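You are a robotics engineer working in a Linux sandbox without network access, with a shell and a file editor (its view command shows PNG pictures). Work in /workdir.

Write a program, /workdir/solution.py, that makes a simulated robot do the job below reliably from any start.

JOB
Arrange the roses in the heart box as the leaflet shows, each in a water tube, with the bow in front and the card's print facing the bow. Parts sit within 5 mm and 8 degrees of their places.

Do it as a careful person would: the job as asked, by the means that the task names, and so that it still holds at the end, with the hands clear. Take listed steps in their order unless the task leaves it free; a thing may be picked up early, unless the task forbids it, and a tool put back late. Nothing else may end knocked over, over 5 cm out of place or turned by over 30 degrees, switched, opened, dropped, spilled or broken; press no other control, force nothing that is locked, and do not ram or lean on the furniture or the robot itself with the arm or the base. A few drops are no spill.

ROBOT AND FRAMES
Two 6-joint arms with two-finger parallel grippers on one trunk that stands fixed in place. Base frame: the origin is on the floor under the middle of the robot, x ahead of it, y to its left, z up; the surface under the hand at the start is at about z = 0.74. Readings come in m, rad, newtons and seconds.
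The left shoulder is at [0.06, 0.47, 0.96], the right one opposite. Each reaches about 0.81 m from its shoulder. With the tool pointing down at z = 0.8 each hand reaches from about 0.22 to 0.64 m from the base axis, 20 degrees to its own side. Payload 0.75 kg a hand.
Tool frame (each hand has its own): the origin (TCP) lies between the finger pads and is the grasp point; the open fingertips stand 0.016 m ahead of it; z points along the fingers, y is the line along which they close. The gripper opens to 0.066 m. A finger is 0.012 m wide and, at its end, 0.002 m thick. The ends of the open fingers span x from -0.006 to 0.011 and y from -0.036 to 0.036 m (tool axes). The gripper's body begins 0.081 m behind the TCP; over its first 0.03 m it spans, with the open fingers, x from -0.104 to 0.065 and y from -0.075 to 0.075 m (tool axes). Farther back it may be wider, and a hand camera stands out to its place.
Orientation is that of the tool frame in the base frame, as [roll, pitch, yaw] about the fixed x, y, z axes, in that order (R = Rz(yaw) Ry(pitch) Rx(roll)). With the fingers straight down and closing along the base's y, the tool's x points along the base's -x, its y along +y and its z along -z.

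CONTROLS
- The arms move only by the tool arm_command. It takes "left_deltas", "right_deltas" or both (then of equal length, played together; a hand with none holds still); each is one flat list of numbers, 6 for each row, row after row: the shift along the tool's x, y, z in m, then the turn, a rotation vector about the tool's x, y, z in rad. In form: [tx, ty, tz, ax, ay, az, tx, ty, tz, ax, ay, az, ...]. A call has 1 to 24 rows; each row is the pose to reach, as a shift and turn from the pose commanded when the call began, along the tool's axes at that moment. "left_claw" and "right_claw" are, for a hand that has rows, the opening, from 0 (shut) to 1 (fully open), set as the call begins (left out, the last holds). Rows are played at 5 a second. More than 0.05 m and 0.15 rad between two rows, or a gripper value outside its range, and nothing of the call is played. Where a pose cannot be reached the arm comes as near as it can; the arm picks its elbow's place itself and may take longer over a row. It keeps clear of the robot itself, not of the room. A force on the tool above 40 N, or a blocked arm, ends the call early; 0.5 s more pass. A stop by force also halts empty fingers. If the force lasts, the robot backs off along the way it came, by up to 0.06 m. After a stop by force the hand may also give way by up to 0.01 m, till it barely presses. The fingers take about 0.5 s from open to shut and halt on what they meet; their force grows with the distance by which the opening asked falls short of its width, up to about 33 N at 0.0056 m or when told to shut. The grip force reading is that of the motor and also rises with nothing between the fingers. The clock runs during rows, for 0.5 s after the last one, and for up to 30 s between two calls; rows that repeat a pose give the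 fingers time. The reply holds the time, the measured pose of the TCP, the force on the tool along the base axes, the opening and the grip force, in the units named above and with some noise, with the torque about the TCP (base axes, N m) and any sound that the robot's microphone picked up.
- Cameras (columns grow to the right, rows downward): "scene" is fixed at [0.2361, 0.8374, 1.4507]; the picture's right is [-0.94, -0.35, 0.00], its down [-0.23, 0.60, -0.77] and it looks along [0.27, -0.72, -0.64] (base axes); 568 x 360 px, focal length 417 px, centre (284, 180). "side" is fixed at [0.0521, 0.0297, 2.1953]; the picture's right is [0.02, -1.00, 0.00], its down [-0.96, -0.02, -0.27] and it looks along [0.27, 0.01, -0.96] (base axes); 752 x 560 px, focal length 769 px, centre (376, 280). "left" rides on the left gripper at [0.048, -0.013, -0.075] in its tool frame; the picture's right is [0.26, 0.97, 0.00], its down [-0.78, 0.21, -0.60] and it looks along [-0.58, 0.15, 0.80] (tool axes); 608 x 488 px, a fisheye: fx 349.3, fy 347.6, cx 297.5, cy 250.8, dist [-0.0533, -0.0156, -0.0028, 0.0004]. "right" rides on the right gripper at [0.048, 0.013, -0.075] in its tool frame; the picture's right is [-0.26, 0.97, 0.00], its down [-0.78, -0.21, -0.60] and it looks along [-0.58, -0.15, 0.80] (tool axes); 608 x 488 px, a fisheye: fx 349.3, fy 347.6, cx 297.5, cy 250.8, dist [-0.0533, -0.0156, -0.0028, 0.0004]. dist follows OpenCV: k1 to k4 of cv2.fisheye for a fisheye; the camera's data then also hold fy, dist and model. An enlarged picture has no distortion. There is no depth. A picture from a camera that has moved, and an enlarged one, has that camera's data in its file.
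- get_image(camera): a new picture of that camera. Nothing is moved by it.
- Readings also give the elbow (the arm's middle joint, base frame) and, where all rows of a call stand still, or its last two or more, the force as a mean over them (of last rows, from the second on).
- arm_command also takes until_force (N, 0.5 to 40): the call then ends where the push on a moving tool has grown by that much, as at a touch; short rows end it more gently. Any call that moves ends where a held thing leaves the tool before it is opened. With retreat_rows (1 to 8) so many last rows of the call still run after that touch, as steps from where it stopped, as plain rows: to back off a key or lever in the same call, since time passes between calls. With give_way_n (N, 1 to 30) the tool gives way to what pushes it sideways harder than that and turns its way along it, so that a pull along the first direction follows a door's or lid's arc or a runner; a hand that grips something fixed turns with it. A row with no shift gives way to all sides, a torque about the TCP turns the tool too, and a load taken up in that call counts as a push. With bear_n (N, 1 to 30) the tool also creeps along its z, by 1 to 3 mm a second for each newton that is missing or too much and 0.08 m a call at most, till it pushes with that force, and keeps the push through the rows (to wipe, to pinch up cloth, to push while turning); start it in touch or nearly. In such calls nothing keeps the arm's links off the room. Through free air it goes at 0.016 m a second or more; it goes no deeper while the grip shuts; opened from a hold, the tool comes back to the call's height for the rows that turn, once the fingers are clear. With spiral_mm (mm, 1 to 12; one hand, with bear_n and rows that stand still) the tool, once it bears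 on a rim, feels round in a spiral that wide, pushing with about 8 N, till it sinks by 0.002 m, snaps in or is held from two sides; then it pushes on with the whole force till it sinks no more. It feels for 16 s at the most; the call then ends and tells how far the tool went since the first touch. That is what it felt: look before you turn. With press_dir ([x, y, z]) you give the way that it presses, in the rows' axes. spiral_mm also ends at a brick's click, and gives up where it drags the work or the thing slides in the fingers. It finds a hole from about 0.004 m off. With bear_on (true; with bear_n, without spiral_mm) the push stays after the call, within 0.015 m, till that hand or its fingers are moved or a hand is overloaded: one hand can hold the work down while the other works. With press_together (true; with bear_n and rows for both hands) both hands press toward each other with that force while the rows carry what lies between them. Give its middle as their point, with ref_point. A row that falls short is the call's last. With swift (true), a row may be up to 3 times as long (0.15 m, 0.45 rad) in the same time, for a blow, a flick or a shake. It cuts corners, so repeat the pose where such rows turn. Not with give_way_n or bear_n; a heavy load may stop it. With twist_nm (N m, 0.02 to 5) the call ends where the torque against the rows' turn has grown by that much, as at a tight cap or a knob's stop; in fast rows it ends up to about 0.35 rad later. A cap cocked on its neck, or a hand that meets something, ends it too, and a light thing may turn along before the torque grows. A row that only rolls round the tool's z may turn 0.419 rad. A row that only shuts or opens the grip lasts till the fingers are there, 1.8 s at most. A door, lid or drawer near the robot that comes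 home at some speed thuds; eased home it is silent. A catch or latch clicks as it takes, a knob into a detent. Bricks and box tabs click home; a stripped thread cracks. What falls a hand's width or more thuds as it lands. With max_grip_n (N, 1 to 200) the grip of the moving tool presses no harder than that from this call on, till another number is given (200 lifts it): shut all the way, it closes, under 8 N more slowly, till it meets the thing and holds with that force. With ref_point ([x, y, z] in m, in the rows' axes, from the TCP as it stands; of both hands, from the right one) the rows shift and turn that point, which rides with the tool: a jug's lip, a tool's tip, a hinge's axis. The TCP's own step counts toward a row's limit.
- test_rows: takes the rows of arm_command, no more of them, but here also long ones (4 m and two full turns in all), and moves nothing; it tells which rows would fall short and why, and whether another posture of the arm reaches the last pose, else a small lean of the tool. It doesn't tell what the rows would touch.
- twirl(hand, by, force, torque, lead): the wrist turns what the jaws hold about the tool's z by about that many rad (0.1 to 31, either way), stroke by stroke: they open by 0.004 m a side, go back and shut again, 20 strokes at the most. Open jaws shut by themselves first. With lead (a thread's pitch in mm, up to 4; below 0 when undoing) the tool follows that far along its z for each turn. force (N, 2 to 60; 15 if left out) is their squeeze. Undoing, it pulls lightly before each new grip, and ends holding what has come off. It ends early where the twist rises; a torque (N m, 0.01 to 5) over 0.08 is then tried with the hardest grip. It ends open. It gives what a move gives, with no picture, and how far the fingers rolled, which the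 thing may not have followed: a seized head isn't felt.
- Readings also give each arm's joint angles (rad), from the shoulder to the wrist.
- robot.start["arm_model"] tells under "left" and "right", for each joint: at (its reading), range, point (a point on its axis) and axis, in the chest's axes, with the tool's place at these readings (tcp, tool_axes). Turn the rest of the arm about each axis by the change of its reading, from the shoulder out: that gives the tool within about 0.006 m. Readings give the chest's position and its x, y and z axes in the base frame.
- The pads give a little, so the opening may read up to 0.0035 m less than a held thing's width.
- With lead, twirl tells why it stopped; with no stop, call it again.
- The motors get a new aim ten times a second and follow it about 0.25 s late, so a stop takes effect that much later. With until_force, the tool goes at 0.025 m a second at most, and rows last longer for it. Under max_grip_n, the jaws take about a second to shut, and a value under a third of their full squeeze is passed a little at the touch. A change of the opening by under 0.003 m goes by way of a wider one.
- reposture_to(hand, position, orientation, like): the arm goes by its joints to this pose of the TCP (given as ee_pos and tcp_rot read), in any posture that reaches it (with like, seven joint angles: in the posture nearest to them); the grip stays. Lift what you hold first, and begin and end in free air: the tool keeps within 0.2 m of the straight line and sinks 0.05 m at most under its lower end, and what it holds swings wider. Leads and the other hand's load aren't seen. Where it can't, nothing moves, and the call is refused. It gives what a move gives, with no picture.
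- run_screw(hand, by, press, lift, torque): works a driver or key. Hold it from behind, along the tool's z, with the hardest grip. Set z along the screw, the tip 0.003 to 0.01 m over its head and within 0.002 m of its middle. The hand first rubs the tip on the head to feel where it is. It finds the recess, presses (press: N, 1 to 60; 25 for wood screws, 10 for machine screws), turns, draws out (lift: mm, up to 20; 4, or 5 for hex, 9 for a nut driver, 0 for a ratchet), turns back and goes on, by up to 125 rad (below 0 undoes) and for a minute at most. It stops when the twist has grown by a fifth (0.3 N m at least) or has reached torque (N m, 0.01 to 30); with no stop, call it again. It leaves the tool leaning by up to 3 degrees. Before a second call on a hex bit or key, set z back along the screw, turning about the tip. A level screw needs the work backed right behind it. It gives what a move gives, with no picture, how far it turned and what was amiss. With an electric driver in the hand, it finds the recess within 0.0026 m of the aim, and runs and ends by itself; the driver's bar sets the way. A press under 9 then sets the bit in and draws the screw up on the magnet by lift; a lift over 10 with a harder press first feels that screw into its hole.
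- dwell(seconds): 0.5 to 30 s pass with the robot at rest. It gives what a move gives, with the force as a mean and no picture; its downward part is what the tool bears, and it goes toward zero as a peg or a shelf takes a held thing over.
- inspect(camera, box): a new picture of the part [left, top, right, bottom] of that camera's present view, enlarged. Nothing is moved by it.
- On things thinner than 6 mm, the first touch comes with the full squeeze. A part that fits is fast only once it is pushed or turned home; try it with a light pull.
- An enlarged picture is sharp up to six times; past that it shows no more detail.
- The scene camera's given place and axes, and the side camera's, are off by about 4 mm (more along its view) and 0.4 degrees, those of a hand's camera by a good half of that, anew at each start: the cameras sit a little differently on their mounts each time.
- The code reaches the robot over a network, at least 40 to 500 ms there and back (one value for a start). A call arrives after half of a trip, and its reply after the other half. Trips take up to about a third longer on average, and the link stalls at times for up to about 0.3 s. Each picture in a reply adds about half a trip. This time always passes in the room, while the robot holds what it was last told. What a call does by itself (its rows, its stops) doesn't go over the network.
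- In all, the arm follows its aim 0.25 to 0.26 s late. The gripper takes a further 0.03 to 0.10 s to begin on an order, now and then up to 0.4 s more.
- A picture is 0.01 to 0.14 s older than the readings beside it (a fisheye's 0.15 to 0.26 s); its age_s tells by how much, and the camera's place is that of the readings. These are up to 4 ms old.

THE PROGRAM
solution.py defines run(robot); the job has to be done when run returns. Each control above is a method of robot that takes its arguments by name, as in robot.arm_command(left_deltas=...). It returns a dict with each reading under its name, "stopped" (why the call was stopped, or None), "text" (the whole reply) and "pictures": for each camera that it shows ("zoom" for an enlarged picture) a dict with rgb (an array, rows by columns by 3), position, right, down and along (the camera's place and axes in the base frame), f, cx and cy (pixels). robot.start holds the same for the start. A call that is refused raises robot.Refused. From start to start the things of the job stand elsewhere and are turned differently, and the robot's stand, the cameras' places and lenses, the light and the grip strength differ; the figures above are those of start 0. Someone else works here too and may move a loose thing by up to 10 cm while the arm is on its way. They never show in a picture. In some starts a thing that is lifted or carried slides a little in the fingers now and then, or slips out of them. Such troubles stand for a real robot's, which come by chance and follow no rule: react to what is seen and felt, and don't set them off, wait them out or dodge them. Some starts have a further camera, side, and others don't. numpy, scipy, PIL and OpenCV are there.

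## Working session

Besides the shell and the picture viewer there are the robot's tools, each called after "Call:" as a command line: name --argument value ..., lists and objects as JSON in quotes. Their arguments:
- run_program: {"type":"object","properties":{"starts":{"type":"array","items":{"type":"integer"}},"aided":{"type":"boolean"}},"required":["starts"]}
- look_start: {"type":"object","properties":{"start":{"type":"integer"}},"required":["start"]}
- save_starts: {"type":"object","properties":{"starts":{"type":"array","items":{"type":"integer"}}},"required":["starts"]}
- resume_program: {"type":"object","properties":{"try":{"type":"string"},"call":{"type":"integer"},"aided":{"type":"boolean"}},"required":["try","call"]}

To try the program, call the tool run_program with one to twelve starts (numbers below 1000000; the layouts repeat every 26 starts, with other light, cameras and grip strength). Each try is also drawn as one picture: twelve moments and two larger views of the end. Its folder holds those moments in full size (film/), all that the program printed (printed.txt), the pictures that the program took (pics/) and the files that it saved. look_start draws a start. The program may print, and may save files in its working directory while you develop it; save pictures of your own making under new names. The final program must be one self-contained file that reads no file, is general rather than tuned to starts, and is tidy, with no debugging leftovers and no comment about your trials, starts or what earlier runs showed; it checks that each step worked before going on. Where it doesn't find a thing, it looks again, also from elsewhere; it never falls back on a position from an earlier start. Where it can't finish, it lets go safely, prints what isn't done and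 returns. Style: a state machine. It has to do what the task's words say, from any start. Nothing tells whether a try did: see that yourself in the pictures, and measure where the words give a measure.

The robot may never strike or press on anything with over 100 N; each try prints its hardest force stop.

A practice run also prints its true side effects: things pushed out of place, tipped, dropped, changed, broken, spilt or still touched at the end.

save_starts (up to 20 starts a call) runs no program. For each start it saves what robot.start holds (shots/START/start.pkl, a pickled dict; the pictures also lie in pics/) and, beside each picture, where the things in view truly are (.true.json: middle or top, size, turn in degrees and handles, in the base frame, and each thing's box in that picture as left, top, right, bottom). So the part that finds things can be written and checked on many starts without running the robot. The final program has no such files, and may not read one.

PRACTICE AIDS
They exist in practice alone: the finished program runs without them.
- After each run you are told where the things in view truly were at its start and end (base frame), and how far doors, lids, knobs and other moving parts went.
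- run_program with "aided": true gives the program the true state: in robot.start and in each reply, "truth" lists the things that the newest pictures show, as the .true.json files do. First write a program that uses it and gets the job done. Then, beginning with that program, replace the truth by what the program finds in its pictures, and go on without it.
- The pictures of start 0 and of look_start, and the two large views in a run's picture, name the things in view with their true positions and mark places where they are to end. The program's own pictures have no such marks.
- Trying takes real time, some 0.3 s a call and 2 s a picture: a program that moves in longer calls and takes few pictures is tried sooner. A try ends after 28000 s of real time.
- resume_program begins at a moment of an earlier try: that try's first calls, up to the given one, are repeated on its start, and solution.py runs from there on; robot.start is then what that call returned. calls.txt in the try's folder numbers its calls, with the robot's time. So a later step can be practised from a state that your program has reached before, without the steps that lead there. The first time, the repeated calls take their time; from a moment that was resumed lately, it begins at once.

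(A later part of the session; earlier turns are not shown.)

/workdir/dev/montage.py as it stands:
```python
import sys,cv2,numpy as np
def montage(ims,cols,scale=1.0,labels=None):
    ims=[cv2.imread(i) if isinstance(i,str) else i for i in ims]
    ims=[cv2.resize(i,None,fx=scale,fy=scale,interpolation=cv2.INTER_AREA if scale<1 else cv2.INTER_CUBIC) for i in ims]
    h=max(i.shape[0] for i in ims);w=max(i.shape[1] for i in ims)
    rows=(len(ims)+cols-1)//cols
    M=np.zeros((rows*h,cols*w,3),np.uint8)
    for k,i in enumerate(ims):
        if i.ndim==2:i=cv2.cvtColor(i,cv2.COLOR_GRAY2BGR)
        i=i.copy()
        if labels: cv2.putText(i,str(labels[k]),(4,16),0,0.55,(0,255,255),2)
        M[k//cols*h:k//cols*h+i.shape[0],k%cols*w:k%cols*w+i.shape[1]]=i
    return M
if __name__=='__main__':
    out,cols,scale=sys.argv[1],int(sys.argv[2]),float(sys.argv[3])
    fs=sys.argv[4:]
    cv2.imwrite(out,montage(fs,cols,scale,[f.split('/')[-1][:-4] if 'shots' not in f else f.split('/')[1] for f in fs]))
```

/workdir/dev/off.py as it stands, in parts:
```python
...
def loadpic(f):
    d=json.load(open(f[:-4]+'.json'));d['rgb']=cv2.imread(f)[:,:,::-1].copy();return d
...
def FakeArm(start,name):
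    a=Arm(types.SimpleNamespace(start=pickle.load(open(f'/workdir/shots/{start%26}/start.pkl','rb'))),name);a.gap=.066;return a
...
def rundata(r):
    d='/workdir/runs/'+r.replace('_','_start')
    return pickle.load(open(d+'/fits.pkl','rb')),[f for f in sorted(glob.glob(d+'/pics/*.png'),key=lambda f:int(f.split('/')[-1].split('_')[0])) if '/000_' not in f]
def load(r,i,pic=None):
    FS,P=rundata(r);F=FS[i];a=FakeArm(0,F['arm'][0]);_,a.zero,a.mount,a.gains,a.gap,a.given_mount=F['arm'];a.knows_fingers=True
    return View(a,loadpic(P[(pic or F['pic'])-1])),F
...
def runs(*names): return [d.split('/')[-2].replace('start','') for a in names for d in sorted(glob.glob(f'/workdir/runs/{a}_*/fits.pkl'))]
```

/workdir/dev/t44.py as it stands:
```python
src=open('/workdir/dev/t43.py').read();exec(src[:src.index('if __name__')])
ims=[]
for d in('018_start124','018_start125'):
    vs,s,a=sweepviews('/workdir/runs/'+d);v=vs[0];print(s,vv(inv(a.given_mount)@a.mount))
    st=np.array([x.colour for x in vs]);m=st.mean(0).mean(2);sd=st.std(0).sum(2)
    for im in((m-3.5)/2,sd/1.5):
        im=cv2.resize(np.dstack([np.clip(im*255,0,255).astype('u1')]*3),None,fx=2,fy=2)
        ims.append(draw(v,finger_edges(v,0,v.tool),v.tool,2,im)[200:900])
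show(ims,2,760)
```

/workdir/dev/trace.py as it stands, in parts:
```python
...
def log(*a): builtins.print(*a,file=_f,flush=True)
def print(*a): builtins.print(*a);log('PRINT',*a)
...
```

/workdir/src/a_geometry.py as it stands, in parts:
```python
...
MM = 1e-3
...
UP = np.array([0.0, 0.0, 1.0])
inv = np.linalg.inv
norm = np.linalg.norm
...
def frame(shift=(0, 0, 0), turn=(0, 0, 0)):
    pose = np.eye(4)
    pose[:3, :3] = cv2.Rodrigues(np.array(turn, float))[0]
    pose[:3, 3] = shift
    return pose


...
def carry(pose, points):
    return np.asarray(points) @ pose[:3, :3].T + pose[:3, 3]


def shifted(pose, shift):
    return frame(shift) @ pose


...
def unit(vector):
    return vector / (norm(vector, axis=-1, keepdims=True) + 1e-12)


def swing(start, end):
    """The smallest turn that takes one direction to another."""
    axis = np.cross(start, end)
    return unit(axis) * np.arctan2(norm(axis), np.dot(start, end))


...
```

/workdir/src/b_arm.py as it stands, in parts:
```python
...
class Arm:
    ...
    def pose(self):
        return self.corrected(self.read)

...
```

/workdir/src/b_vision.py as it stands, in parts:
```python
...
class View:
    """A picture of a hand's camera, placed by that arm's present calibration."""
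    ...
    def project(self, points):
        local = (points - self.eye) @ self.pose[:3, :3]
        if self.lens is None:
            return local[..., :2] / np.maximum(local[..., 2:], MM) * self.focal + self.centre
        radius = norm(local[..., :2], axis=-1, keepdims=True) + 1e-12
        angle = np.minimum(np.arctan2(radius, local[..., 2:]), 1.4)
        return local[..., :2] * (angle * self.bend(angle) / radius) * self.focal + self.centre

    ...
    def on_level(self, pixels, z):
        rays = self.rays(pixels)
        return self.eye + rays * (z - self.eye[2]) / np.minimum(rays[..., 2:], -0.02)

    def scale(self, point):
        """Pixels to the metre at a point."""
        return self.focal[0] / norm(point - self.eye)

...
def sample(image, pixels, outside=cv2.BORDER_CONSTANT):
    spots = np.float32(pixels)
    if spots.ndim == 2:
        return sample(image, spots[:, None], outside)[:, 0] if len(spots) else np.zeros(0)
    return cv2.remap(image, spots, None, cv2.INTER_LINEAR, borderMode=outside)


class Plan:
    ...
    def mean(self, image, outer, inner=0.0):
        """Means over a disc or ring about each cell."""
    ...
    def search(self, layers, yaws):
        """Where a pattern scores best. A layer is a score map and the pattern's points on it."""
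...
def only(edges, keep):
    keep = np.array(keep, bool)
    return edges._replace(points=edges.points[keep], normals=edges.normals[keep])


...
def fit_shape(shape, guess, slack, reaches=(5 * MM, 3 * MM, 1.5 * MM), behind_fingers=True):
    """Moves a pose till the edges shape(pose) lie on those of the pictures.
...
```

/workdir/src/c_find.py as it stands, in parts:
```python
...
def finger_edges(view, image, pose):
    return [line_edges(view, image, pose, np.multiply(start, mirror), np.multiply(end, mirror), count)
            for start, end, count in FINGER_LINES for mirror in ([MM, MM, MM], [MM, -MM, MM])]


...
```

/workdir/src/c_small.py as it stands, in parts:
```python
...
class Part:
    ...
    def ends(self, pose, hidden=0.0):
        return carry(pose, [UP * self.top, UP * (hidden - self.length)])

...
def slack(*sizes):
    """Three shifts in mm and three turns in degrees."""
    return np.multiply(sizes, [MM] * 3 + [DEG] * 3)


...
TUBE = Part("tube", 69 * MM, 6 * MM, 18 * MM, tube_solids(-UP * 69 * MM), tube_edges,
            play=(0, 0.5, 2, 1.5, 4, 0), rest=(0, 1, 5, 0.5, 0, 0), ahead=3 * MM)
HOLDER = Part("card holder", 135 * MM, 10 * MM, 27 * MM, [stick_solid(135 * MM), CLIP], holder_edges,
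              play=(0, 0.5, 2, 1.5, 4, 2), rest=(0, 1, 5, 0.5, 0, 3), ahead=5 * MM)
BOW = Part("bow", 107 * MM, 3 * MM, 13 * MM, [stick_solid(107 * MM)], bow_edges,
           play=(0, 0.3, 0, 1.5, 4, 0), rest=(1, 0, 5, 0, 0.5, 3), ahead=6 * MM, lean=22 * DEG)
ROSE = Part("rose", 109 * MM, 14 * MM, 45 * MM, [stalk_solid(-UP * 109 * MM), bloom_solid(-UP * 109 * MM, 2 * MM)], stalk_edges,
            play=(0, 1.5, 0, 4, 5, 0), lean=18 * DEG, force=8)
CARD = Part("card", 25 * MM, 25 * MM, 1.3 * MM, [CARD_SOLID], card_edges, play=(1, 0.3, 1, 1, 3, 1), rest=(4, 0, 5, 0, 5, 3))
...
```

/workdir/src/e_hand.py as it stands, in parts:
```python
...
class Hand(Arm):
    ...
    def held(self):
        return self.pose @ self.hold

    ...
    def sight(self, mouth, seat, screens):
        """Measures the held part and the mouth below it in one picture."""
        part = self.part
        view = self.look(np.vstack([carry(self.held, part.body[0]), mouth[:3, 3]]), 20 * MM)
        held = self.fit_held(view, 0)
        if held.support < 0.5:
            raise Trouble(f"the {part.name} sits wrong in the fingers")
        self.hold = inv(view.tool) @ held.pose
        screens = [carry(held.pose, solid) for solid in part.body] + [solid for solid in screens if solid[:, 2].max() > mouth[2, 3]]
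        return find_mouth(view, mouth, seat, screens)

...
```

```bash
cd /workdir && cat dev/mock.py dev/t42.py dev/fits.py dev/tr.sh dev/lg.sh
```

```text
"""mock.py [starts] : kinematic dry run; prints limit violations per state"""
exec(open('/workdir/dev/off.py').read())
import collections,time
np.set_printoptions(precision=2)
CARDS=[(207,127,0),(200,132,-30),(210,140,0),(200,132,30),(185,132,0),(205,114,0),(222,138,-40),(200,132,0),(202,130,10),(208,110,-10),(215,115,-15),(218,138,-10),(206,130,-20),(203,124,20),(187,136,-35),(204,121,-5),(207,120,0),(231,124,30),(198,126,10),(194,139,-35),(209,135,-10),(193,125,-25),(198,132,0),(207,131,-20),(210,135,15),(207,130,-15)]
def layout(s):
    T=json.load(open(f'/workdir/shots/{s}/pics/000_scene.true.json'))['things']
    for c in('side','left','right'):
        f=f'/workdir/shots/{s}/pics/000_{c}.true.json'
        if os.path.exists(f): T+=[t for t in json.load(open(f))['things'] if not any(o['centre']==t['centre'] for o in T)]
    H=lambda n:next(flat(*t['centre'][:2],(t['yaw']+90)*DEG)@frame((.0365,0,0)) for t in T if t['name']==n)
    W=dict(box=H('heart box'),insert=H('tube insert'));b=carry(W['box'],(-.0365,0,0))
    tu=[t for t in T if 'water' in t['name']];yaw=(tu[0]['yaw']+90)*DEG;loc=carry(inv(flat(0,0,yaw)),[t['centre'] for t in tu])
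    W['tubes']=W['tube rack']=level(flat(0,0,yaw)@frame((loc.min(0)+loc.max(0))/2))
    pk=np.array(sorted(t['centre'][:2] for t in T if 'pink' in t['name']));W['rose rack']=flat(*pk[0],heading(pk[1]-pk[0])+np.arctan(.5))@frame((.08,-.08,0))
    W['pick block']=flat(b[0]-.2,b[1]+.22,(s%3-1)*20*DEG);c=CARDS[s];W['card block']=flat(b[0]+.2-.003*c[1],b[1]+.42-.003*c[0],(c[2]-90)*DEG);W['roses']=list(carry(W['rose rack'],ROSE_HOLES[:8])[:,:2])
    return W
class Mock:
    class Refused(Exception): pass
    def __init__(m,s):
        m.start=pickle.load(open(f'/workdir/shots/{s}/start.pkl','rb'));m.P={h:readpose(m.start,h) for h in('left','right')};m.gap=dict(left=.066,right=.066);m.t=0;m.bad=collections.defaultdict(dict)
        m.M={h:inv(m.P[h])@camera_pose(m.start['pictures'][h]) for h in m.P}
    def reply(m):
        r=dict(stopped=None,text='',time=m.t)
        for h,P in m.P.items(): r.update({h+'_ee_pos':P[:3,3],h+'_tcp_rot':Rotation.from_matrix(P[:3,:3]).as_euler('xyz'),h+'_finger_gap':m.gap[h]})
        return r
    def flag(m,k,v):
        if v>0: d=m.bad[STATE[0]];d[k]=round(max(d.get(k,0),float(v)),3)
    def arm_command(m,**k):
        for h in m.P:
            if h+'_deltas' not in k: continue
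            a=getattr(m.job,h);P0=m.P[h];q0=a.joints(P0)
            for r in np.reshape(k[h+'_deltas'],(-1,6)):
                P=m.P[h]=P0@frame(r[:3],r[3:]);q=a.joints(P);m.t+=.2;n=h[0]
                m.flag(n+'reach',norm(a.wrist(P))-.596);m.flag(n+'q4lo',.35-q[4]);m.flag(n+'q4hi',q[4]-2.15);m.flag(n+'q5',abs(q[5])-2.95);m.flag(n+'q1',q[1]-1.21);m.flag(n+'jump',abs(q-q0).max()-.35);q0=q
                body=carry(P,np.array([[x,y,z] for x,w in((-.104,.023),(-.04,.075),(.04,.075),(.065,.03)) for y in(-w,w) for z in(-.081,-.111)]))
                m.flag(n+'low',.81-body[:,2].min())
            m.t+=.7
            if h+'_claw' in k:
                g=k[h+'_claw']*.066;f=sys._getframe()
                while f and f.f_code.co_name!='close_on': f=f.f_back
                m.gap[h]=f.f_locals['part'].width if f and g==0 else g
        return m.reply()
    def reposture_to(m,hand,position,orientation,like): m.P[hand]=frame(position,Rotation.from_euler('xyz',orientation).as_rotvec());return m.reply()
    def dwell(m,seconds): return m.reply()
    def get_image(m,camera):
        p=dict(m.start['pictures'][camera]);C=m.P[camera]@m.M[camera];p.update(position=C[:3,3],right=C[:3,0],down=C[:3,1],along=C[:3,2]);m.t+=.3;return dict(pictures={camera:p,'zoom':p})
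    def inspect(m,camera,box):
        assert 0<=box[0]<box[2]<=608 and 0<=box[1]<box[3]<=488,box
        return m.get_image(camera)
STATE=[None];IMS=[]
for _n in('colour','light','green','gold','rosy','warm','yellow','leafy'): setattr(View,_n,np.zeros((488,608),'f4'))
def fit_shape(shape,guess,*a,**k):
    E=shape(guess);n=sum(len(match_edges(e._replace(image=View.light),guess,.002,True)[2]) for e in E);tot=sum(len(e.points) for e in E)
    f=sys._getframe(1)
    if f.f_code.co_name=='best_fit': f=f.f_back
    if os.environ.get('DRAW') and os.environ['DRAW'] in STATE[0]+' '+f.f_code.co_name:
        v=E[-1].view;im=np.dstack([v.clear*120+60]*3).astype('u1')
        for e in E:
            if e.view is v:
                for p in v.project(carry(guess,e.points)): cv2.circle(im,tuple(int(x) for x in p),1,(0,0,255),-1)
        cv2.putText(im,'%s %d/%d'%(f.f_code.co_name,n,tot),(10,30),0,.8,(0,255,0),2);IMS.append(im)
    f.f_code.co_name!='recheck' and M.flag('few '+f.f_code.co_name,max(22,.2*tot)-n);return Fit(guess,1,99,0)
def best_fit(shape,guesses,*a,**k): return fit_shape(shape,list(guesses)[0])
def recognise(view,name,*a,**k): return Fit(M.job.at['box'] if name=='box' and 'box' in M.job.at else W[name],1,99,0)
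def learn_camera(a,v): a.knows_fingers=True
def learn_joints(*a): return np.zeros(3)
def tints(view,pts):
    d=norm(np.array(W['roses']+[(9,9)])-pts.mean(0)[:2],axis=1);return collections.defaultdict(lambda:d.min()<.03)
def shows_rose(view,rose,colour,hid):
    d=norm(np.array(W['roses']+[(9,9)])-rose[:2,3],axis=1);M.flag('footout',.7-np.mean(sample(view.clear,view.project(carry(rose,patch(.007,hid-ROSE.length))))))
    if d.min()<.03: W['roses'].pop(d.argmin())
    return True
def shows_print(*a): return True
Arm.lags=lambda s,q:np.zeros((2,6))
if os.path.exists('/workdir/dev/mock_more.py'): exec(open('/workdir/dev/mock_more.py').read())
for s in map(int,sys.argv[1:] or range(26)):
    W=layout(s);M=Mock(s);job=M.job=Job(M);st=job.survey;t0=time.time()
    while st: STATE[0]=st.__name__+(' '+job.step.part.name if st.__name__.endswith('part') else '');st=st();M.flag('lent',bool(job.lent) and STATE[0]=='lend_stand');[M.flag('lean',np.arccos(-h.hold[2,2]).round(2)*57.3*(not h.sees_tip or h.part is CARD)) for h in(job.left,job.right) if h.part]
    print(s,'t=%.0f cpu %.0f'%(M.t,time.time()-t0),dict(M.bad),flush=True)

if IMS:
    IMS=IMS[int(os.environ.get("FROM",0)):][:6];IMS+=[IMS[0]*0]*(-len(IMS)%3);cv2.imwrite('/workdir/out/a.png',cv2.resize(np.vstack([np.hstack(IMS[i:i+3]) for i in range(0,len(IMS),3)]),None,fx=.7,fy=.7,interpolation=cv2.INTER_AREA))
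src=open('/workdir/dev/mock.py').read();exec(src[:src.index('for s in map(int')])
for s in range(26):
    W=layout(s);M=Mock(s);job=M.job=Job(M);L,R=job.left,job.right;out=[]
    for gl in(18,26,40):
        plans=[]
        for k,hole in enumerate(TUBE_HOLES):
            for ang in(-135,-45,45,135):
                mouth=W['tube rack']@flat(*hole[:2],ang*DEG,TUBE_RACK[2]);rose=leaning(mouth);g=ROSE.grasp(lean=gl*DEG)
                tk=min((max(L.strain(raised(spun(rose,t*DEG),h)@ROSE.grasp()) for h in(0,.035)),t) for t in range(-90,91,30))
                if tk[0]>2: continue
                gv=min((max(R.strain(raised(spun(leaning(mouth,37*DEG),t*DEG),h)@g) for h in(0,.04)),t) for t in range(-180,180,30))
                plans.append((round(tk[0]+gv[0],2),k,ang,tk[1],gv[1],round(rose[0,3],2)))
        out.append('%.2f h%d %4d L%3d R%4d x%.2f'%min(plans))
    print(s,W['tube rack'][:2,3],' | '.join(out))
"""python3 dev/fits.py RUN_startS:i,j,k ... [-s size] [-c cols] [-w]   -> out/a.png"""
import os;os.system("rm -f /workdir/out/a.png")
import sys,glob,pickle,cv2,numpy as np
sys.path.insert(0,'/workdir/dev')
from montage import montage
def pics(d): return [f for f in sorted(glob.glob(d+'/pics/*.png'),key=lambda f:int(f.split('/')[-1].split('_')[0])) if '/000_' not in f]
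def tile(d,F,size,whole=False):
    im=cv2.imread(pics(d)[F['pic']-1]);im=(255*(im/255)**.75).astype(np.uint8);u=F['px'];H,W=im.shape[:2];ins=u[((u>0)&(u<[W,H])).all(1)]
    if whole or len(ins)<2: c=np.array([W,H])/2;r=W/2
    else: c=(ins.min(0)+ins.max(0))/2;r=max(np.ptp(ins,axis=0).max()*.6,90)
    k=size/2/r;im=cv2.warpAffine(im,np.float32([[k,0,size/2-k*c[0]],[0,k,size/2-k*c[1]]]),(size,size),flags=cv2.INTER_CUBIC)
    for p in (ins-c)*k+size/2: cv2.circle(im,tuple(int(x*8) for x in p),7,(255,0,255),-1,cv2.LINE_AA,3)
    return im
if __name__=='__main__':
    a=sys.argv[1:];opt=lambda k,d:int(a[a.index(k)+1]) if k in a else d;ims=[];L=[]
    for x in a:
        if ':' not in x: continue
        r,idx=x.split(':');d='/workdir/runs/'+r.replace('_','_start');FS=pickle.load(open(d+'/fits.pkl','rb'))
        for part in idx.split(','):
            rng=range(int(part.split('..')[0]),int(part.split('..')[1])+1) if '..' in part else [int(part)]
            for i in rng: ims.append(tile(d,FS[i],opt('-s',380),'-w' in a));L.append('%s #%d %s %.2f'%(r.split('_')[1],i,FS[i]['who'][:9],FS[i]['support']))
    cv2.imwrite('/workdir/out/a.png',montage(ims,min(opt('-c',4),len(ims)),1,L))
#!/bin/bash
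# tr.sh RUN : troubles per start
for d in /workdir/runs/$1_start*; do echo "== ${d##*start}"; awk '/^STATE/{s=$0; sub(/^STATE /,"",s); sub(/ cpu.*/,"",s)} /TROUBLE|STOPPED|CRASH|PRINT|^END|Error/{print s " |" $0} /TEXT/{print s " |" substr($0,1,110)}' $d/log.txt | sed -E 's/ +/ /g' | cut -c1-190 | head -${2:-14}; done
#!/bin/bash
# lg.sh RUN START [from-pattern] [n]
f=/workdir/runs/$1_start$2/log.txt
if [ -n "$3" ]; then awk -v p="$3" 'f||$0~p{f=1;print}' $f; else cat $f; fi | grep -v "^ *[~^]\|joints allow" | sed -E 's/ +/ /g; s/\[ /[/g; s/ \]/]/g; s/\. / /g; s/\.\]/]/; s/ -?0 -?0 -?0\]/]/' | cut -c1-170 | head -${4:-60}
```

```bash
cd /workdir && cat dev/t43.py && python3 dev/t44.py
```

```text
exec(open('/workdir/dev/off.py').read())
def sweepviews(d,name='left'):
    fs=sorted(glob.glob(d+f'/pics/*_{name}.png'));a=FakeArm(0,name);a.gap=.066
    vs=[View(a,loadpic(f)) for f in fs[1:6]];s=learn_camera(a,vs);return [v.again() for v in vs],s,a
if __name__=='__main__':
  for d in sorted(sum((glob.glob(f'/workdir/runs/{x}*') for x in sys.argv[1:]),[])):
    vs,s,a=sweepviews(d);o=[]
    for v in vs:
        sc,g=max(spot_box(v,Plan(v.on_level(v.centre*[1,.7],TABLE),.27,.003)),key=lambda x:x[0]);f=fit_shape(lambda p:box_edges(v,p),g,LOOSE,WIDE)
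        o.append('%.3f %.2f n%3d (%.2f %.2f %4.0f)'%(sc,f.support,f.count,*g[:2,3],heading(g[:,0])/DEG))
    print(d[-12:],'%.2f'%s,' | '.join(o[1:]))
0.76554143 [-2.76  1.25 -4.49 -0.   -0.   -0.  ]
0.7386364 [-2.05 -1.96  4.18 -0.   -0.   -0.  ]
```

View /workdir/out/a.png

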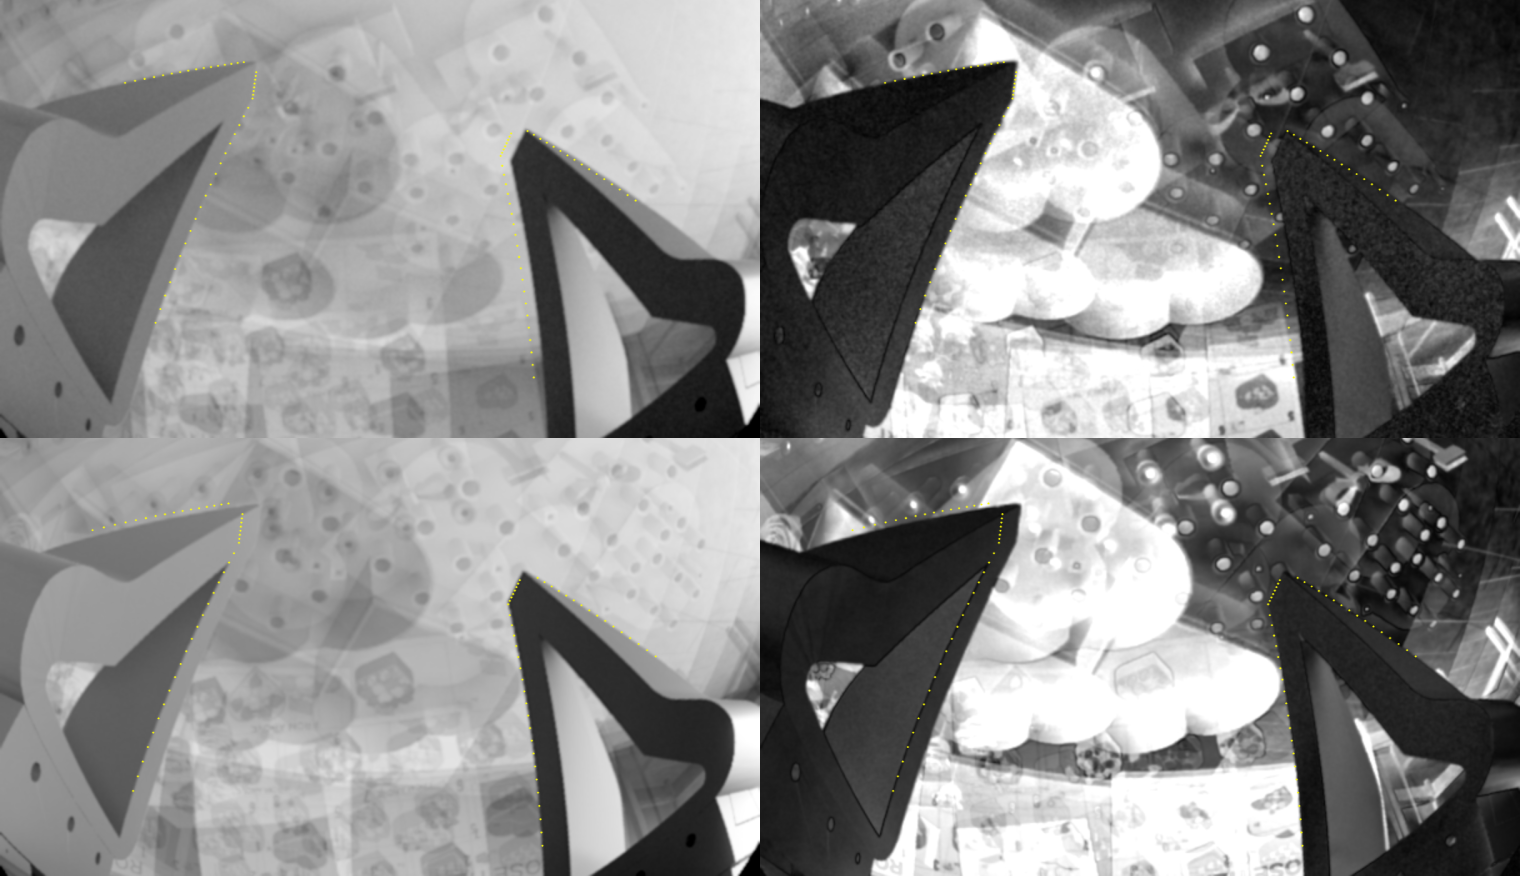

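```bash
cd /workdir && cat > dev/t45.py <<'E'
exec(open('/workdir/dev/off.py').read())
import time
for d in sorted(sum((glob.glob(f'/workdir/runs/{x}*') for x in sys.argv[1:]),[])):
  o=[]
  for name in('left','right'):
    fs=sorted(glob.glob(d+f'/pics/*_{name}.png'));a=FakeArm(0,name);a.gap=.066
    if len(fs)<6: continue
    views=[View(a,loadpic(f)) for f in fs[1:6]]
    stack = np.array([view.colour for view in views])
    still, view = np.dstack([stack.mean(0), stack.std(0).sum(2)]), views[0]
    t=time.time()
    shifts=sorted(product((0,-3,3),(0,-3,3),(0,-4,4,-8,8,-12,12)),key=norm)
    f=max((fit_shape(lambda pose: finger_edges(view, still, pose), shifted(view.tool,view.pose[:3,:3]@s*MM), [4 * MM] * 3 + [0] * 3,np.array([4, 3, 2, 1]) * MM, behind_fingers=False) for s in shifts),key=lambda f:f.support)
    o.append('%s %.2f %s %.1fs f=%.1f'%(name,f.support,((f.pose-view.tool)[:3,3]@view.pose[:3,:3]*1e3).round(1),time.time()-t,view.focal[0]))
  print(d[-12:],' | '.join(o))
E
python3 dev/t45.py 016 017 018
```

```text
/016_start26 left 1.00 [-0.5 -0.6 -0.1] 1.8s f=349.3 | right 0.98 [-1.1 -2.4  2.7] 1.8s f=349.3
/016_start28 left 1.00 [-0.4 -2.1  1.4] 1.8s f=349.3 | right 1.00 [1.6 1.3 0.8] 2.2s f=349.3
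/016_start34 left 1.00 [ 3.2  2.1 -3.5] 1.9s f=349.3 | right 1.00 [ 2.   0.2 -5.4] 2.2s f=349.3
/016_start37 left 1.00 [-0.1 -0.9  3. ] 1.9s f=349.3 | right 1.00 [2.  2.3 3.2] 1.4s f=349.3
/016_start38 left 1.00 [-0.1  0.4  0.7] 1.4s f=349.3 | right 1.00 [ 1.   0.9 -1.9] 1.8s f=349.3
/016_start42 left 1.00 [-0.1  1.3  2.6] 2.3s f=349.3 | right 1.00 [ 1.4 -1.3 -0.9] 2.3s f=349.3
/017_start11 left 0.99 [0.7 1.9 1.9] 2.0s f=349.3 | right 1.00 [-1.3 -0.1  5. ] 1.4s f=349.3
/017_start34 left 1.00 [ 3.2  2.1 -3.5] 1.5s f=349.3 | right 1.00 [ 2.   0.2 -5.4] 2.2s f=349.3
/017_start37 left 0.99 [-0.1 -0.9  3. ] 2.2s f=349.3 | right 1.00 [2.  2.3 3.2] 1.9s f=349.3
/017_start42 left 1.00 [-0.1  1.3  2.6] 1.8s f=349.3 | right 1.00 [ 1.4 -1.3 -1. ] 2.4s f=349.3
/017_start52 left 1.00 [-1.8  1.6  2.7] 2.5s f=349.3 | right 1.00 [-0.2  0.4  1.5] 1.5s f=349.3
/017_start54 left 1.00 [-3.4 -2.7 -1.6] 1.6s f=349.3 | right 1.00 [-0.3 -0.6 -2.7] 2.3s f=349.3
/017_start59 left 1.00 [ 2.4 -0.3 -2.3] 1.7s f=349.3 | right 1.00 [-0.4 -0.5  0.3] 1.8s f=349.3
/017_start64 left 0.99 [ 1.4 -1.2  0.3] 1.5s f=349.3 | right 1.00 [-1.5  1.   0.4] 1.6s f=349.3
018_start108 left 1.00 [ 1.3 -0.4 -0.4] 1.6s f=349.3 | right 1.00 [ 1.  -1.1  2. ] 1.6s f=349.3
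018_start109 left 1.00 [2.  1.8 0.1] 1.5s f=349.3 | right 1.00 [-0.7 -0.4  4.6] 1.8s f=349.3
018_start110 left 1.00 [1.1 2.1 1.1] 2.3s f=349.3 | right 0.99 [1.2 0.8 1.3] 1.5s f=349.3
018_start111 left 1.00 [ 0.9 -0.  -3.2] 2.0s f=349.3 | right 1.00 [2.8 2.9 4.8] 2.4s f=349.3
018_start113 left 1.00 [-1.7 -0.3  0.2] 1.6s f=349.3 | right 1.00 [0.2 2.2 1.6] 1.4s f=349.3
018_start117 left 0.99 [1.1 0.8 0. ] 2.2s f=349.3
018_start118 left 1.00 [-0.   2.  -0.2] 1.4s f=349.3 | right 1.00 [2.2 0.8 3.1] 1.8s f=349.3
018_start119 left 0.99 [ 1.1  1.8 -1.3] 1.7s f=349.3 | right 1.00 [-0.9  0.9  0.5] 1.9s f=349.3
018_start121 left 1.00 [ 1.8  0.7 -2.5] 1.7s f=349.3 | right 0.99 [1.6 1.1 2.7] 1.8s f=349.3
018_start122 left 1.00 [-0.4  0.5  0.7] 1.5s f=349.3 | right 1.00 [ 0.8 -0.1  3.1] 1.2s f=349.3
018_start124 left 1.00 [ 4.   0.3 -0.4] 1.2s f=349.3 | right 1.00 [-1.5 -0.3  2.2] 1.2s f=349.3
018_start125 left 0.99 [4.1 0.8 2.3] 1.3s f=349.3 | right 1.00 [2.2 1.3 1.9] 1.3s f=349.3
```

```bash
cd /workdir && grep -B1 "NOT IN" runs/01[678]_*/log.txt | grep fit | sed -E 's/ +/ /g' | cut -c1-150
```

```text
runs/017_start52/log.txt- fit#116 fit_held sup 0.84 n 139 [ 0. -0.2 -0. -1.1 -6. 0.2]
runs/017_start52/log.txt- fit#134 fit_held sup 0.81 n 145 [-0. -0.1 0. -1.3 -4.8 0.2]
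runs/017_start52/log.txt- fit#173 fit_held sup 0.86 n 140 [ 0. -0.1 0. -0.8 -4.4 0.1]
runs/017_start52/log.txt- fit#176 fit_held sup 0.81 n 141 [ 0. -0.1 0. -1. -4.1 0.1]
runs/017_start52/log.txt- fit#179 fit_held sup 0.87 n 134 [-0. -0.2 0. -1.2 -6. 0.2]
runs/017_start52/log.txt- fit#182 fit_held sup 0.83 n 141 [ 0. 0. 0. -1.2 -4. 0.2]
runs/018_start109/log.txt- fit#156 fit_held sup 0.84 n 134 [ 0. 0.1 0. -1.2 -7.8 -0.1]
runs/018_start109/log.txt- fit#159 fit_held sup 0.85 n 126 [ 0. -0.1 0. -1.3 -7.8 -0.1]
runs/018_start109/log.txt- fit#181 fit_held sup 0.76 n 175 [-0.1 1.8 -0.3 -3.4 5.1 0.4]
runs/018_start109/log.txt- fit#230 fit_held sup 0.73 n 41 [ 0. 0.1 0. 1.8 -6.2 0.1]
runs/018_start121/log.txt- fit#114 fit_held sup 0.83 n 135 [ 0. -0.8 -0.1 0.2 -7.2 -0.2]
runs/018_start121/log.txt- fit#117 fit_held sup 0.85 n 133 [ 0. 0.1 0. -0.5 -7.5 -0. ]
runs/018_start121/log.txt- fit#120 fit_held sup 0.86 n 125 [ 0. -0.2 -0. -0.5 -8.2 -0.3]
runs/018_start121/log.txt- fit#123 fit_held sup 0.87 n 122 [ 0. 0.1 -0. -0.9 -8.3 0.2]
runs/018_start121/log.txt- fit#128 fit_held sup 0.81 n 135 [ 0. -0.5 -0. -0.2 -7.7 -0.3]
runs/018_start121/log.txt- fit#131 fit_held sup 0.86 n 137 [-0. -0.6 0. -0.5 -7.3 0.2]
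runs/018_start121/log.txt- fit#134 fit_held sup 0.80 n 137 [ 0. -0.4 -0. -0.5 -7.6 -0.3]
runs/018_start121/log.txt- fit#137 fit_held sup 0.86 n 143 [ 0. -0.5 0. -0.5 -6.7 0.2]
runs/018_start121/log.txt- fit#142 fit_held sup 0.83 n 142 [-0. -1. -0.1 0. -7.4 -0.3]
runs/018_start121/log.txt- fit#145 fit_held sup 0.86 n 136 [ 0. -0.1 -0. -0.8 -9.1 -0.3]
runs/018_start121/log.txt- fit#148 fit_held sup 0.87 n 136 [ 0. -0.3 -0. -0.6 -9.1 -0.3]
runs/018_start121/log.txt- fit#151 fit_held sup 0.88 n 126 [ 0. -0.3 0. -0.9 -9.6 -0.1]
runs/018_start121/log.txt- fit#156 fit_held sup 0.86 n 121 [ -0. 0.4 0. -1.3 -10.4 -0.4]
runs/018_start121/log.txt- fit#159 fit_held sup 0.86 n 139 [ 0. 0.2 -0. -0.9 -9.2 0.3]
runs/018_start121/log.txt- fit#162 fit_held sup 0.85 n 142 [ 0. 0.1 -0. -0.9 -9.2 0.3]
runs/018_start121/log.txt- fit#165 fit_held sup 0.86 n 136 [ 0. 0.7 0. -1.9 -12. -0.4]
runs/018_start121/log.txt- fit#183 fit_held sup 0.86 n 133 [ 0. 0. 0. -0.9 -8.7 -0.3]
runs/018_start121/log.txt- fit#186 fit_held sup 0.84 n 141 [-0. -0.2 0. -0.6 -7.1 0.2]
runs/018_start121/log.txt- fit#215 fit_held sup 0.86 n 136 [ 0. -0.4 -0. -0.6 -7.8 -0.3]
runs/018_start121/log.txt- fit#218 fit_held sup 0.81 n 140 [-0. 0.3 0. -0.7 -7.4 -0.3]
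runs/018_start121/log.txt- fit#221 fit_held sup 0.86 n 133 [ 0. -0.4 -0. -0.5 -7.9 -0.3]
runs/018_start121/log.txt- fit#224 fit_held sup 0.86 n 137 [ 0. -0.3 -0. -0.6 -8. -0.3]
runs/018_start121/log.txt- fit#229 fit_held sup 0.84 n 138 [ 0. -0.9 -0.1 -0.1 -7.4 -0.3]
runs/018_start121/log.txt- fit#232 fit_held sup 0.87 n 139 [-0. -0.2 0. -0.7 -8. 0.3]
runs/018_start121/log.txt- fit#235 fit_held sup 0.87 n 136 [ 0. -0. -0. -1. -8.8 -0.3]
runs/018_start121/log.txt- fit#238 fit_held sup 0.85 n 126 [-0. 0.3 0. -1.3 -9.4 -0.4]
runs/018_start121/log.txt- fit#243 fit_held sup 0.87 n 137 [ 0. -0.2 -0. -0.9 -8.7 -0.3]
runs/018_start121/log.txt- fit#246 fit_held sup 0.87 n 140 [ 0. -0.1 0. -0.8 -7.6 -0.1]
runs/018_start121/log.txt- fit#249 fit_held sup 0.86 n 135 [ 0. 0.1 0. -0.8 -9.9 -0.1]
runs/018_start121/log.txt- fit#265 fit_held sup 0.86 n 140 [-0. -0.5 0. -0.4 -7.1 0.2]
runs/018_start121/log.txt- fit#268 fit_held sup 0.86 n 140 [ 0. -0.5 0. -0.5 -7.8 0.3]
runs/018_start121/log.txt- fit#271 fit_held sup 0.87 n 141 [-0. -0.4 0. -0.4 -7.6 0.3]
runs/018_start121/log.txt- fit#274 fit_held sup 0.86 n 138 [ 0. -0.2 0. -0.9 -9.5 -0.1]
runs/018_start121/log.txt- fit#279 fit_held sup 0.85 n 142 [-0. -0.2 0. -0.6 -7.8 0.2]
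runs/018_start121/log.txt- fit#282 fit_held sup 0.85 n 152 [ 0. -0.2 0. -0.7 -6.9 0.2]
runs/018_start121/log.txt- fit#298 fit_held sup 0.83 n 138 [ 0. -0.1 -0. -0.3 -6.9 -0.3]
runs/018_start121/log.txt- fit#301 fit_held sup 0.81 n 140 [ 0. -0.4 -0. -0.3 -7.4 -0.3]
runs/018_start121/log.txt- fit#317 fit_held sup 0.82 n 136 [ 0. -0.5 -0. -0.3 -7. -0.3]
runs/018_start122/log.txt- fit#176 fit_held sup 0.77 n 152 [ 0. -0.7 0. 1.5 -6.5 0.1]
```

```bash
cd /workdir && python3 dev/fits.py 018_121:112,114,165 018_109:156,181,230 018_122:176 017_52:116 -w -s 400 -c 4
```

```text
(no output)
```

View /workdir/out/a.png

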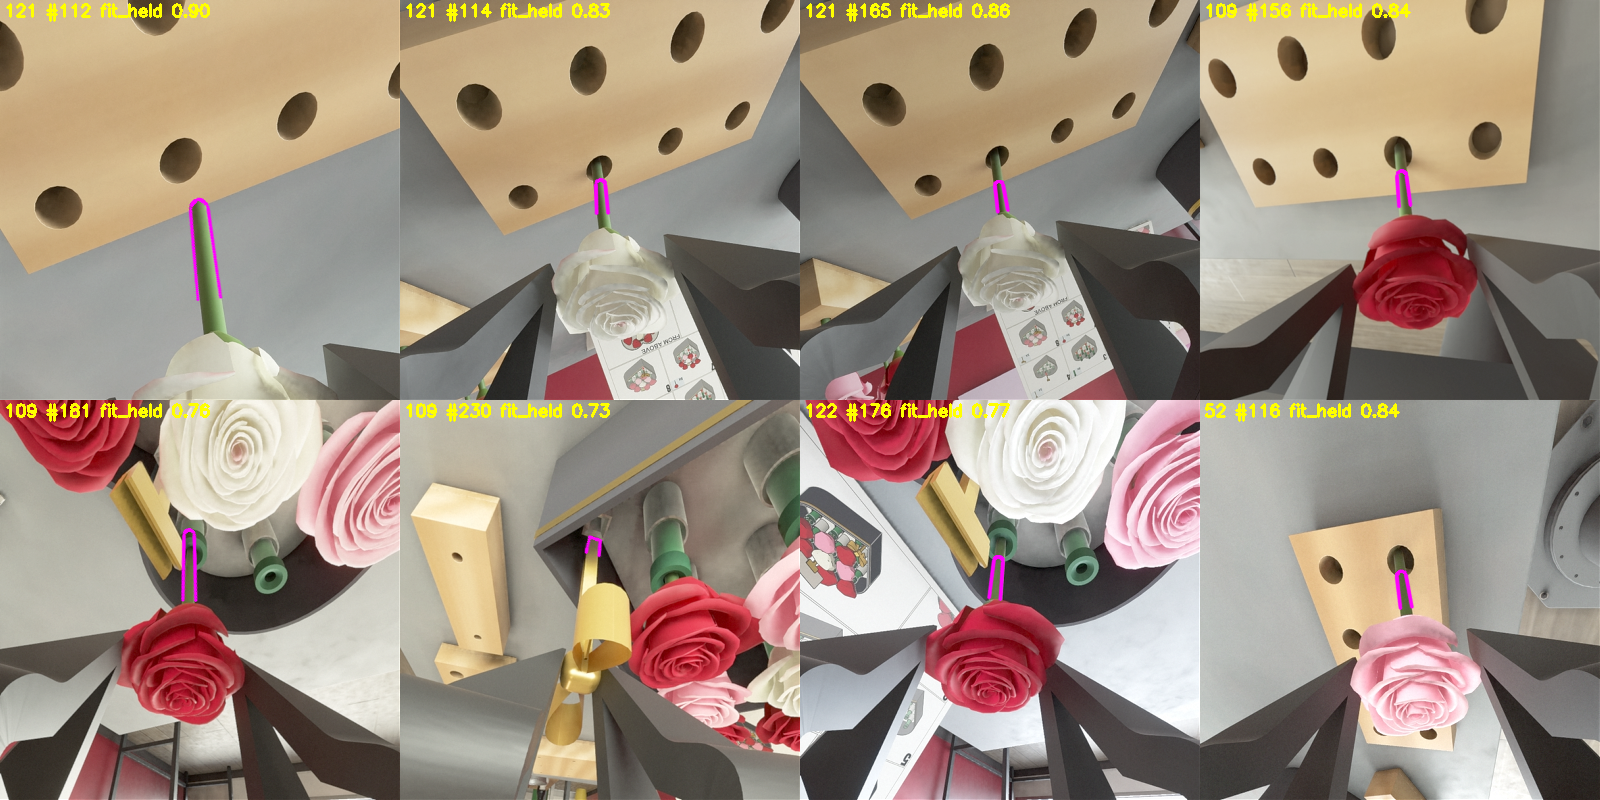

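```bash
cd /workdir && cat > dev/t46.py <<'E'
exec(open('/workdir/dev/off.py').read())
import re
def isins(r):
    L=open('/workdir/runs/'+r.replace('_','_start')+'/log.txt').read().split('\n');m=None
    for k,l in enumerate(L):
        if l.startswith('STATE'): st=l
        g=re.search(r'fit#(\d+) (\w+)',l)
        if g and g[2]=='find_mouth': m=int(g[1])
        if g and g[2]=='fit_held' and 'move' in L[k-1] and 'enter' in L[k-1] and 'settle' in L[k-2]:
            part=ROSE if 'rose' in st else TUBE if 'tube' in st else HOLDER if 'holder' in st else BOW if 'bow' in st else CARD
            yield int(g[1]),m,part,'pass_' in st,'NOT IN' in L[k+1]
if __name__=='__main__':
  rows={}
  for r in runs(*sys.argv[1:]):
    for i,m,part,rack,bad in isins(r):
        if part in(CARD,TUBE): continue
        v,F=load(r,i);mouth=rundata(r)[0][m]['pose']
        a,b=v.project(part.ends(F['pose']));d=unit(b-a);c=v.project(mouth[:3,3]);c=a+d*((c-a)@d);s=v.scale(mouth[:3,3])*MM
        T,U=np.meshgrid(np.arange(-22,16,.25),np.arange(-9,9,.25),indexing='ij');px=c+s*(T[...,None]*d+U[...,None]*d[::-1]*[1,-1])
        im=sample(v.raw,px)[:,:,::-1].copy();mp=sample((v.leafy+.15)/.45 if part is ROSE else v.yellow,px)
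        o=np.vstack([im,np.dstack([np.clip(mp*255,0,255).astype('u1')]*3)]);o[88,:6]=o[240,:6]=(0,0,255)
        if bad: o[:4]=(0,0,255)
        rows.setdefault((part is ROSE,rack),[]).append(o)
  print({k:len(v) for k,v in rows.items()})
  cv2.imwrite('/workdir/out/a.png',np.vstack([np.hstack([v[int(j)] for j in np.linspace(0,len(v)-1,22)]) for v in rows.values()]))
E
python3 dev/t46.py 017 018
```

```text
{(False, False): 25, (True, True): 150, (True, False): 101}
```

View /workdir/out/a.png

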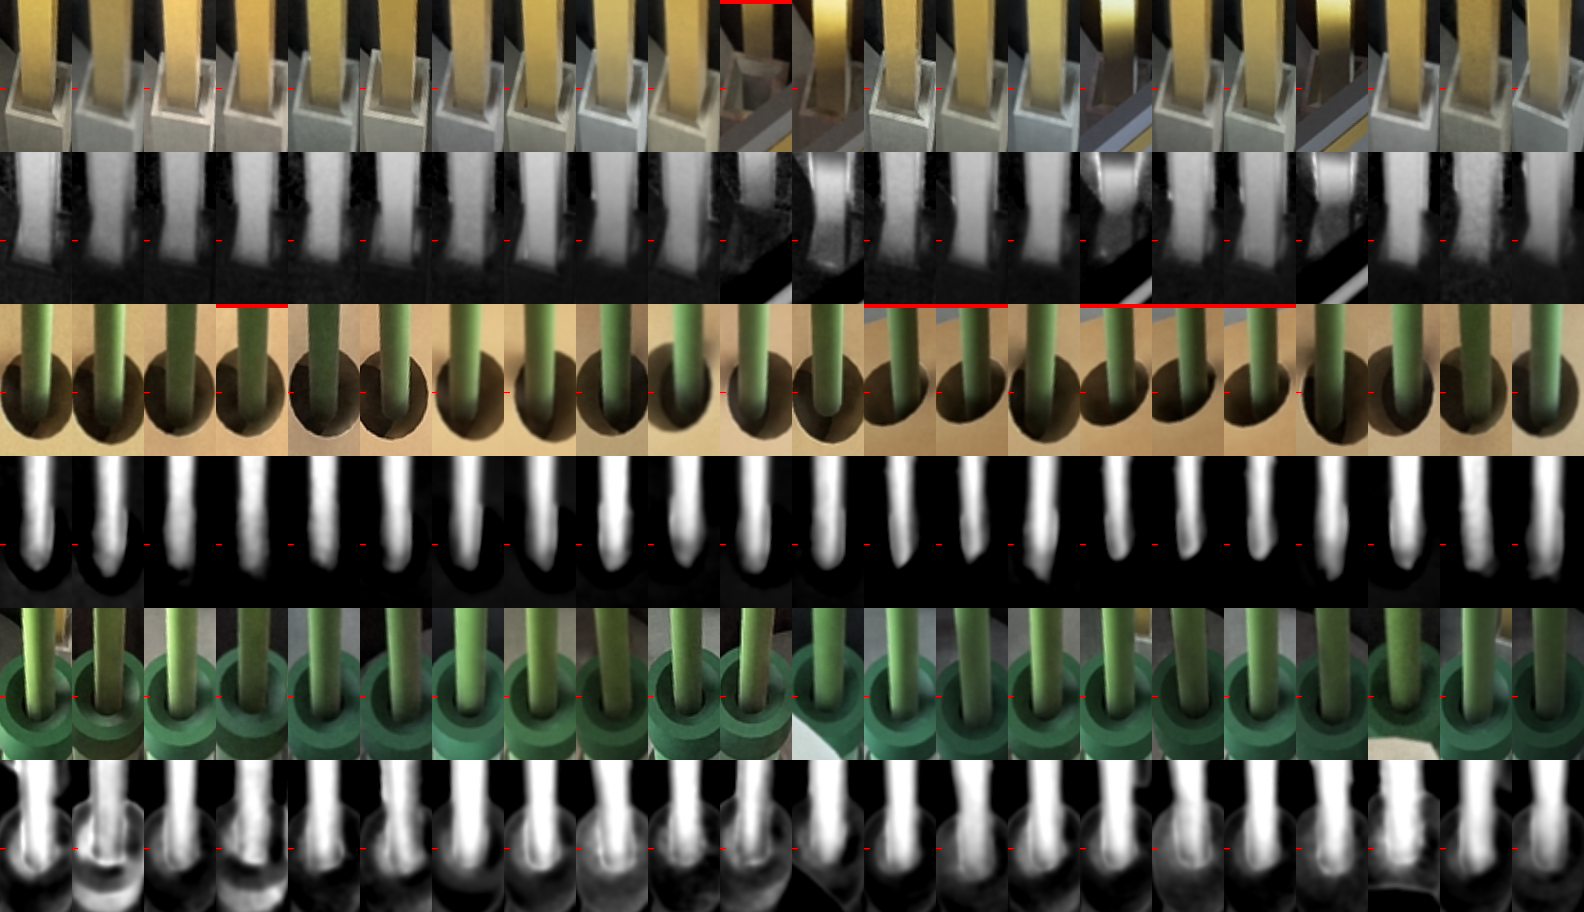

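```bash
cd /workdir && cat > dev/t47.py <<'E'
src=open('/workdir/dev/t46.py').read();exec(src[:src.index('if __name__')])
R={}
for r in runs(*sys.argv[1:]):
    for i,m,part,rack,bad in isins(r):
        if part in(CARD,TUBE): continue
        v,F=load(r,i);mouth=rundata(r)[0][m]['pose'];held=F['guess'];o=[]
        away=unit((v.eye-mouth[:3,3])*[1,1,0])
        for off in(0,-.012,.012):
            c=mouth[:3,3]+away*off
            pose=held@frame(turn=swing(-UP,unit(carry(inv(held),c))));hid=part.length+carry(inv(pose),c)[2]-3*MM
            def shape(p):
                o_,*e=part.edges(v,p,hid);return [only(o_,o_.points[:,2]<hid-part.length+8*MM)]
            f=fit_shape(shape,pose,slack(0,0,0,1,1.5,0),(4*MM,2*MM,1.5*MM))
            end=part.ends(f.pose,hid)[1];o+=[f.support,norm(v.on_level(v.project(end),c[2])-c)*1e3]
        R.setdefault((part.name,rack),[]).append(o)
        if o[0]<.5 or o[1]>7: print(r,i,part.name,rack,bad,np.round(o,2))
for k,a in R.items():
    a=np.array(a);print(k,len(a));print(np.percentile(a,[0,5,50,95,100],axis=0).round(2))
E
python3 dev/t47.py 017 018 | tail -70
```

```text
017_11 179 rose False False [0.45 0.97 0.68 6.19 0.09 2.07]
017_59 169 rose False False [0.49 0.9  0.59 3.41 0.04 1.43]
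017_59 181 rose False False [0.45 2.5  0.78 1.53 0.01 1.15]
018_108 223 rose False False [0.32 0.54 0.57 2.11 0.09 3.25]
018_109 210 rose False False [0.37 1.26 0.51 2.09 0.02 1.73]
018_109 217 rose True False [0.46 0.41 0.01 1.12 0.   1.32]
018_109 230 bow False True [0.13 3.29 0.7  2.67 0.13 0.94]
018_110 198 rose False False [0.34 2.11 0.64 1.61 0.08 2.5 ]
018_113 148 rose False False [0.48 1.17 0.59 4.52 0.02 2.09]
018_113 200 rose False False [0.46 1.51 0.5  2.69 0.06 2.5 ]
018_118 135 rose True False [0.46 1.82 0.   1.1  0.   1.26]
018_119 185 rose True False [0.   1.12 0.06 2.02 0.   1.21]
018_121 310 rose False False [0.48 1.   0.35 4.67 0.06 1.51]
018_121 349 bow False False [0.43 0.46 0.   1.27 0.13 0.85]
018_124 135 rose False False [0.47 0.26 0.   1.15 0.07 2.41]
018_124 197 rose True False [0.46 2.52 0.   1.07 0.   1.24]
018_124 229 rose False False [0.43 2.09 0.59 3.67 0.03 1.33]
('card holder', False) 19
[[0.74 0.67 0.42 2.14 0.   0.89]
 [0.74 0.73 0.43 2.59 0.   1.05]
 [0.87 1.56 0.53 3.29 0.   1.15]
 [1.   2.32 0.74 4.05 0.07 2.61]
 [1.   2.34 0.74 4.19 0.08 3.99]]
('rose', True) 150
[[0.   0.09 0.   1.   0.   1.13]
 [0.56 0.35 0.   1.04 0.   1.19]
 [0.77 1.73 0.   1.13 0.   1.3 ]
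 [0.97 3.12 0.69 5.29 0.   1.78]
 [1.   4.02 0.89 6.52 0.03 1.98]]
('rose', False) 101
[[0.32 0.26 0.   1.15 0.   0.11]
 [0.45 0.61 0.32 1.61 0.   1.15]
 [0.64 1.55 0.63 4.31 0.06 2.23]
 [0.85 2.45 0.81 7.54 0.3  4.15]
 [0.93 3.59 0.83 8.21 0.48 5.1 ]]
('bow', False) 6
[[0.13 0.46 0.   1.07 0.09 0.51]
 [0.2  0.66 0.   1.11 0.1  0.53]
 [0.62 2.78 0.26 1.29 0.13 0.74]
 [0.77 3.25 0.8  2.52 0.15 1.87]
 [0.78 3.29 0.83 2.67 0.15 2.18]]
```

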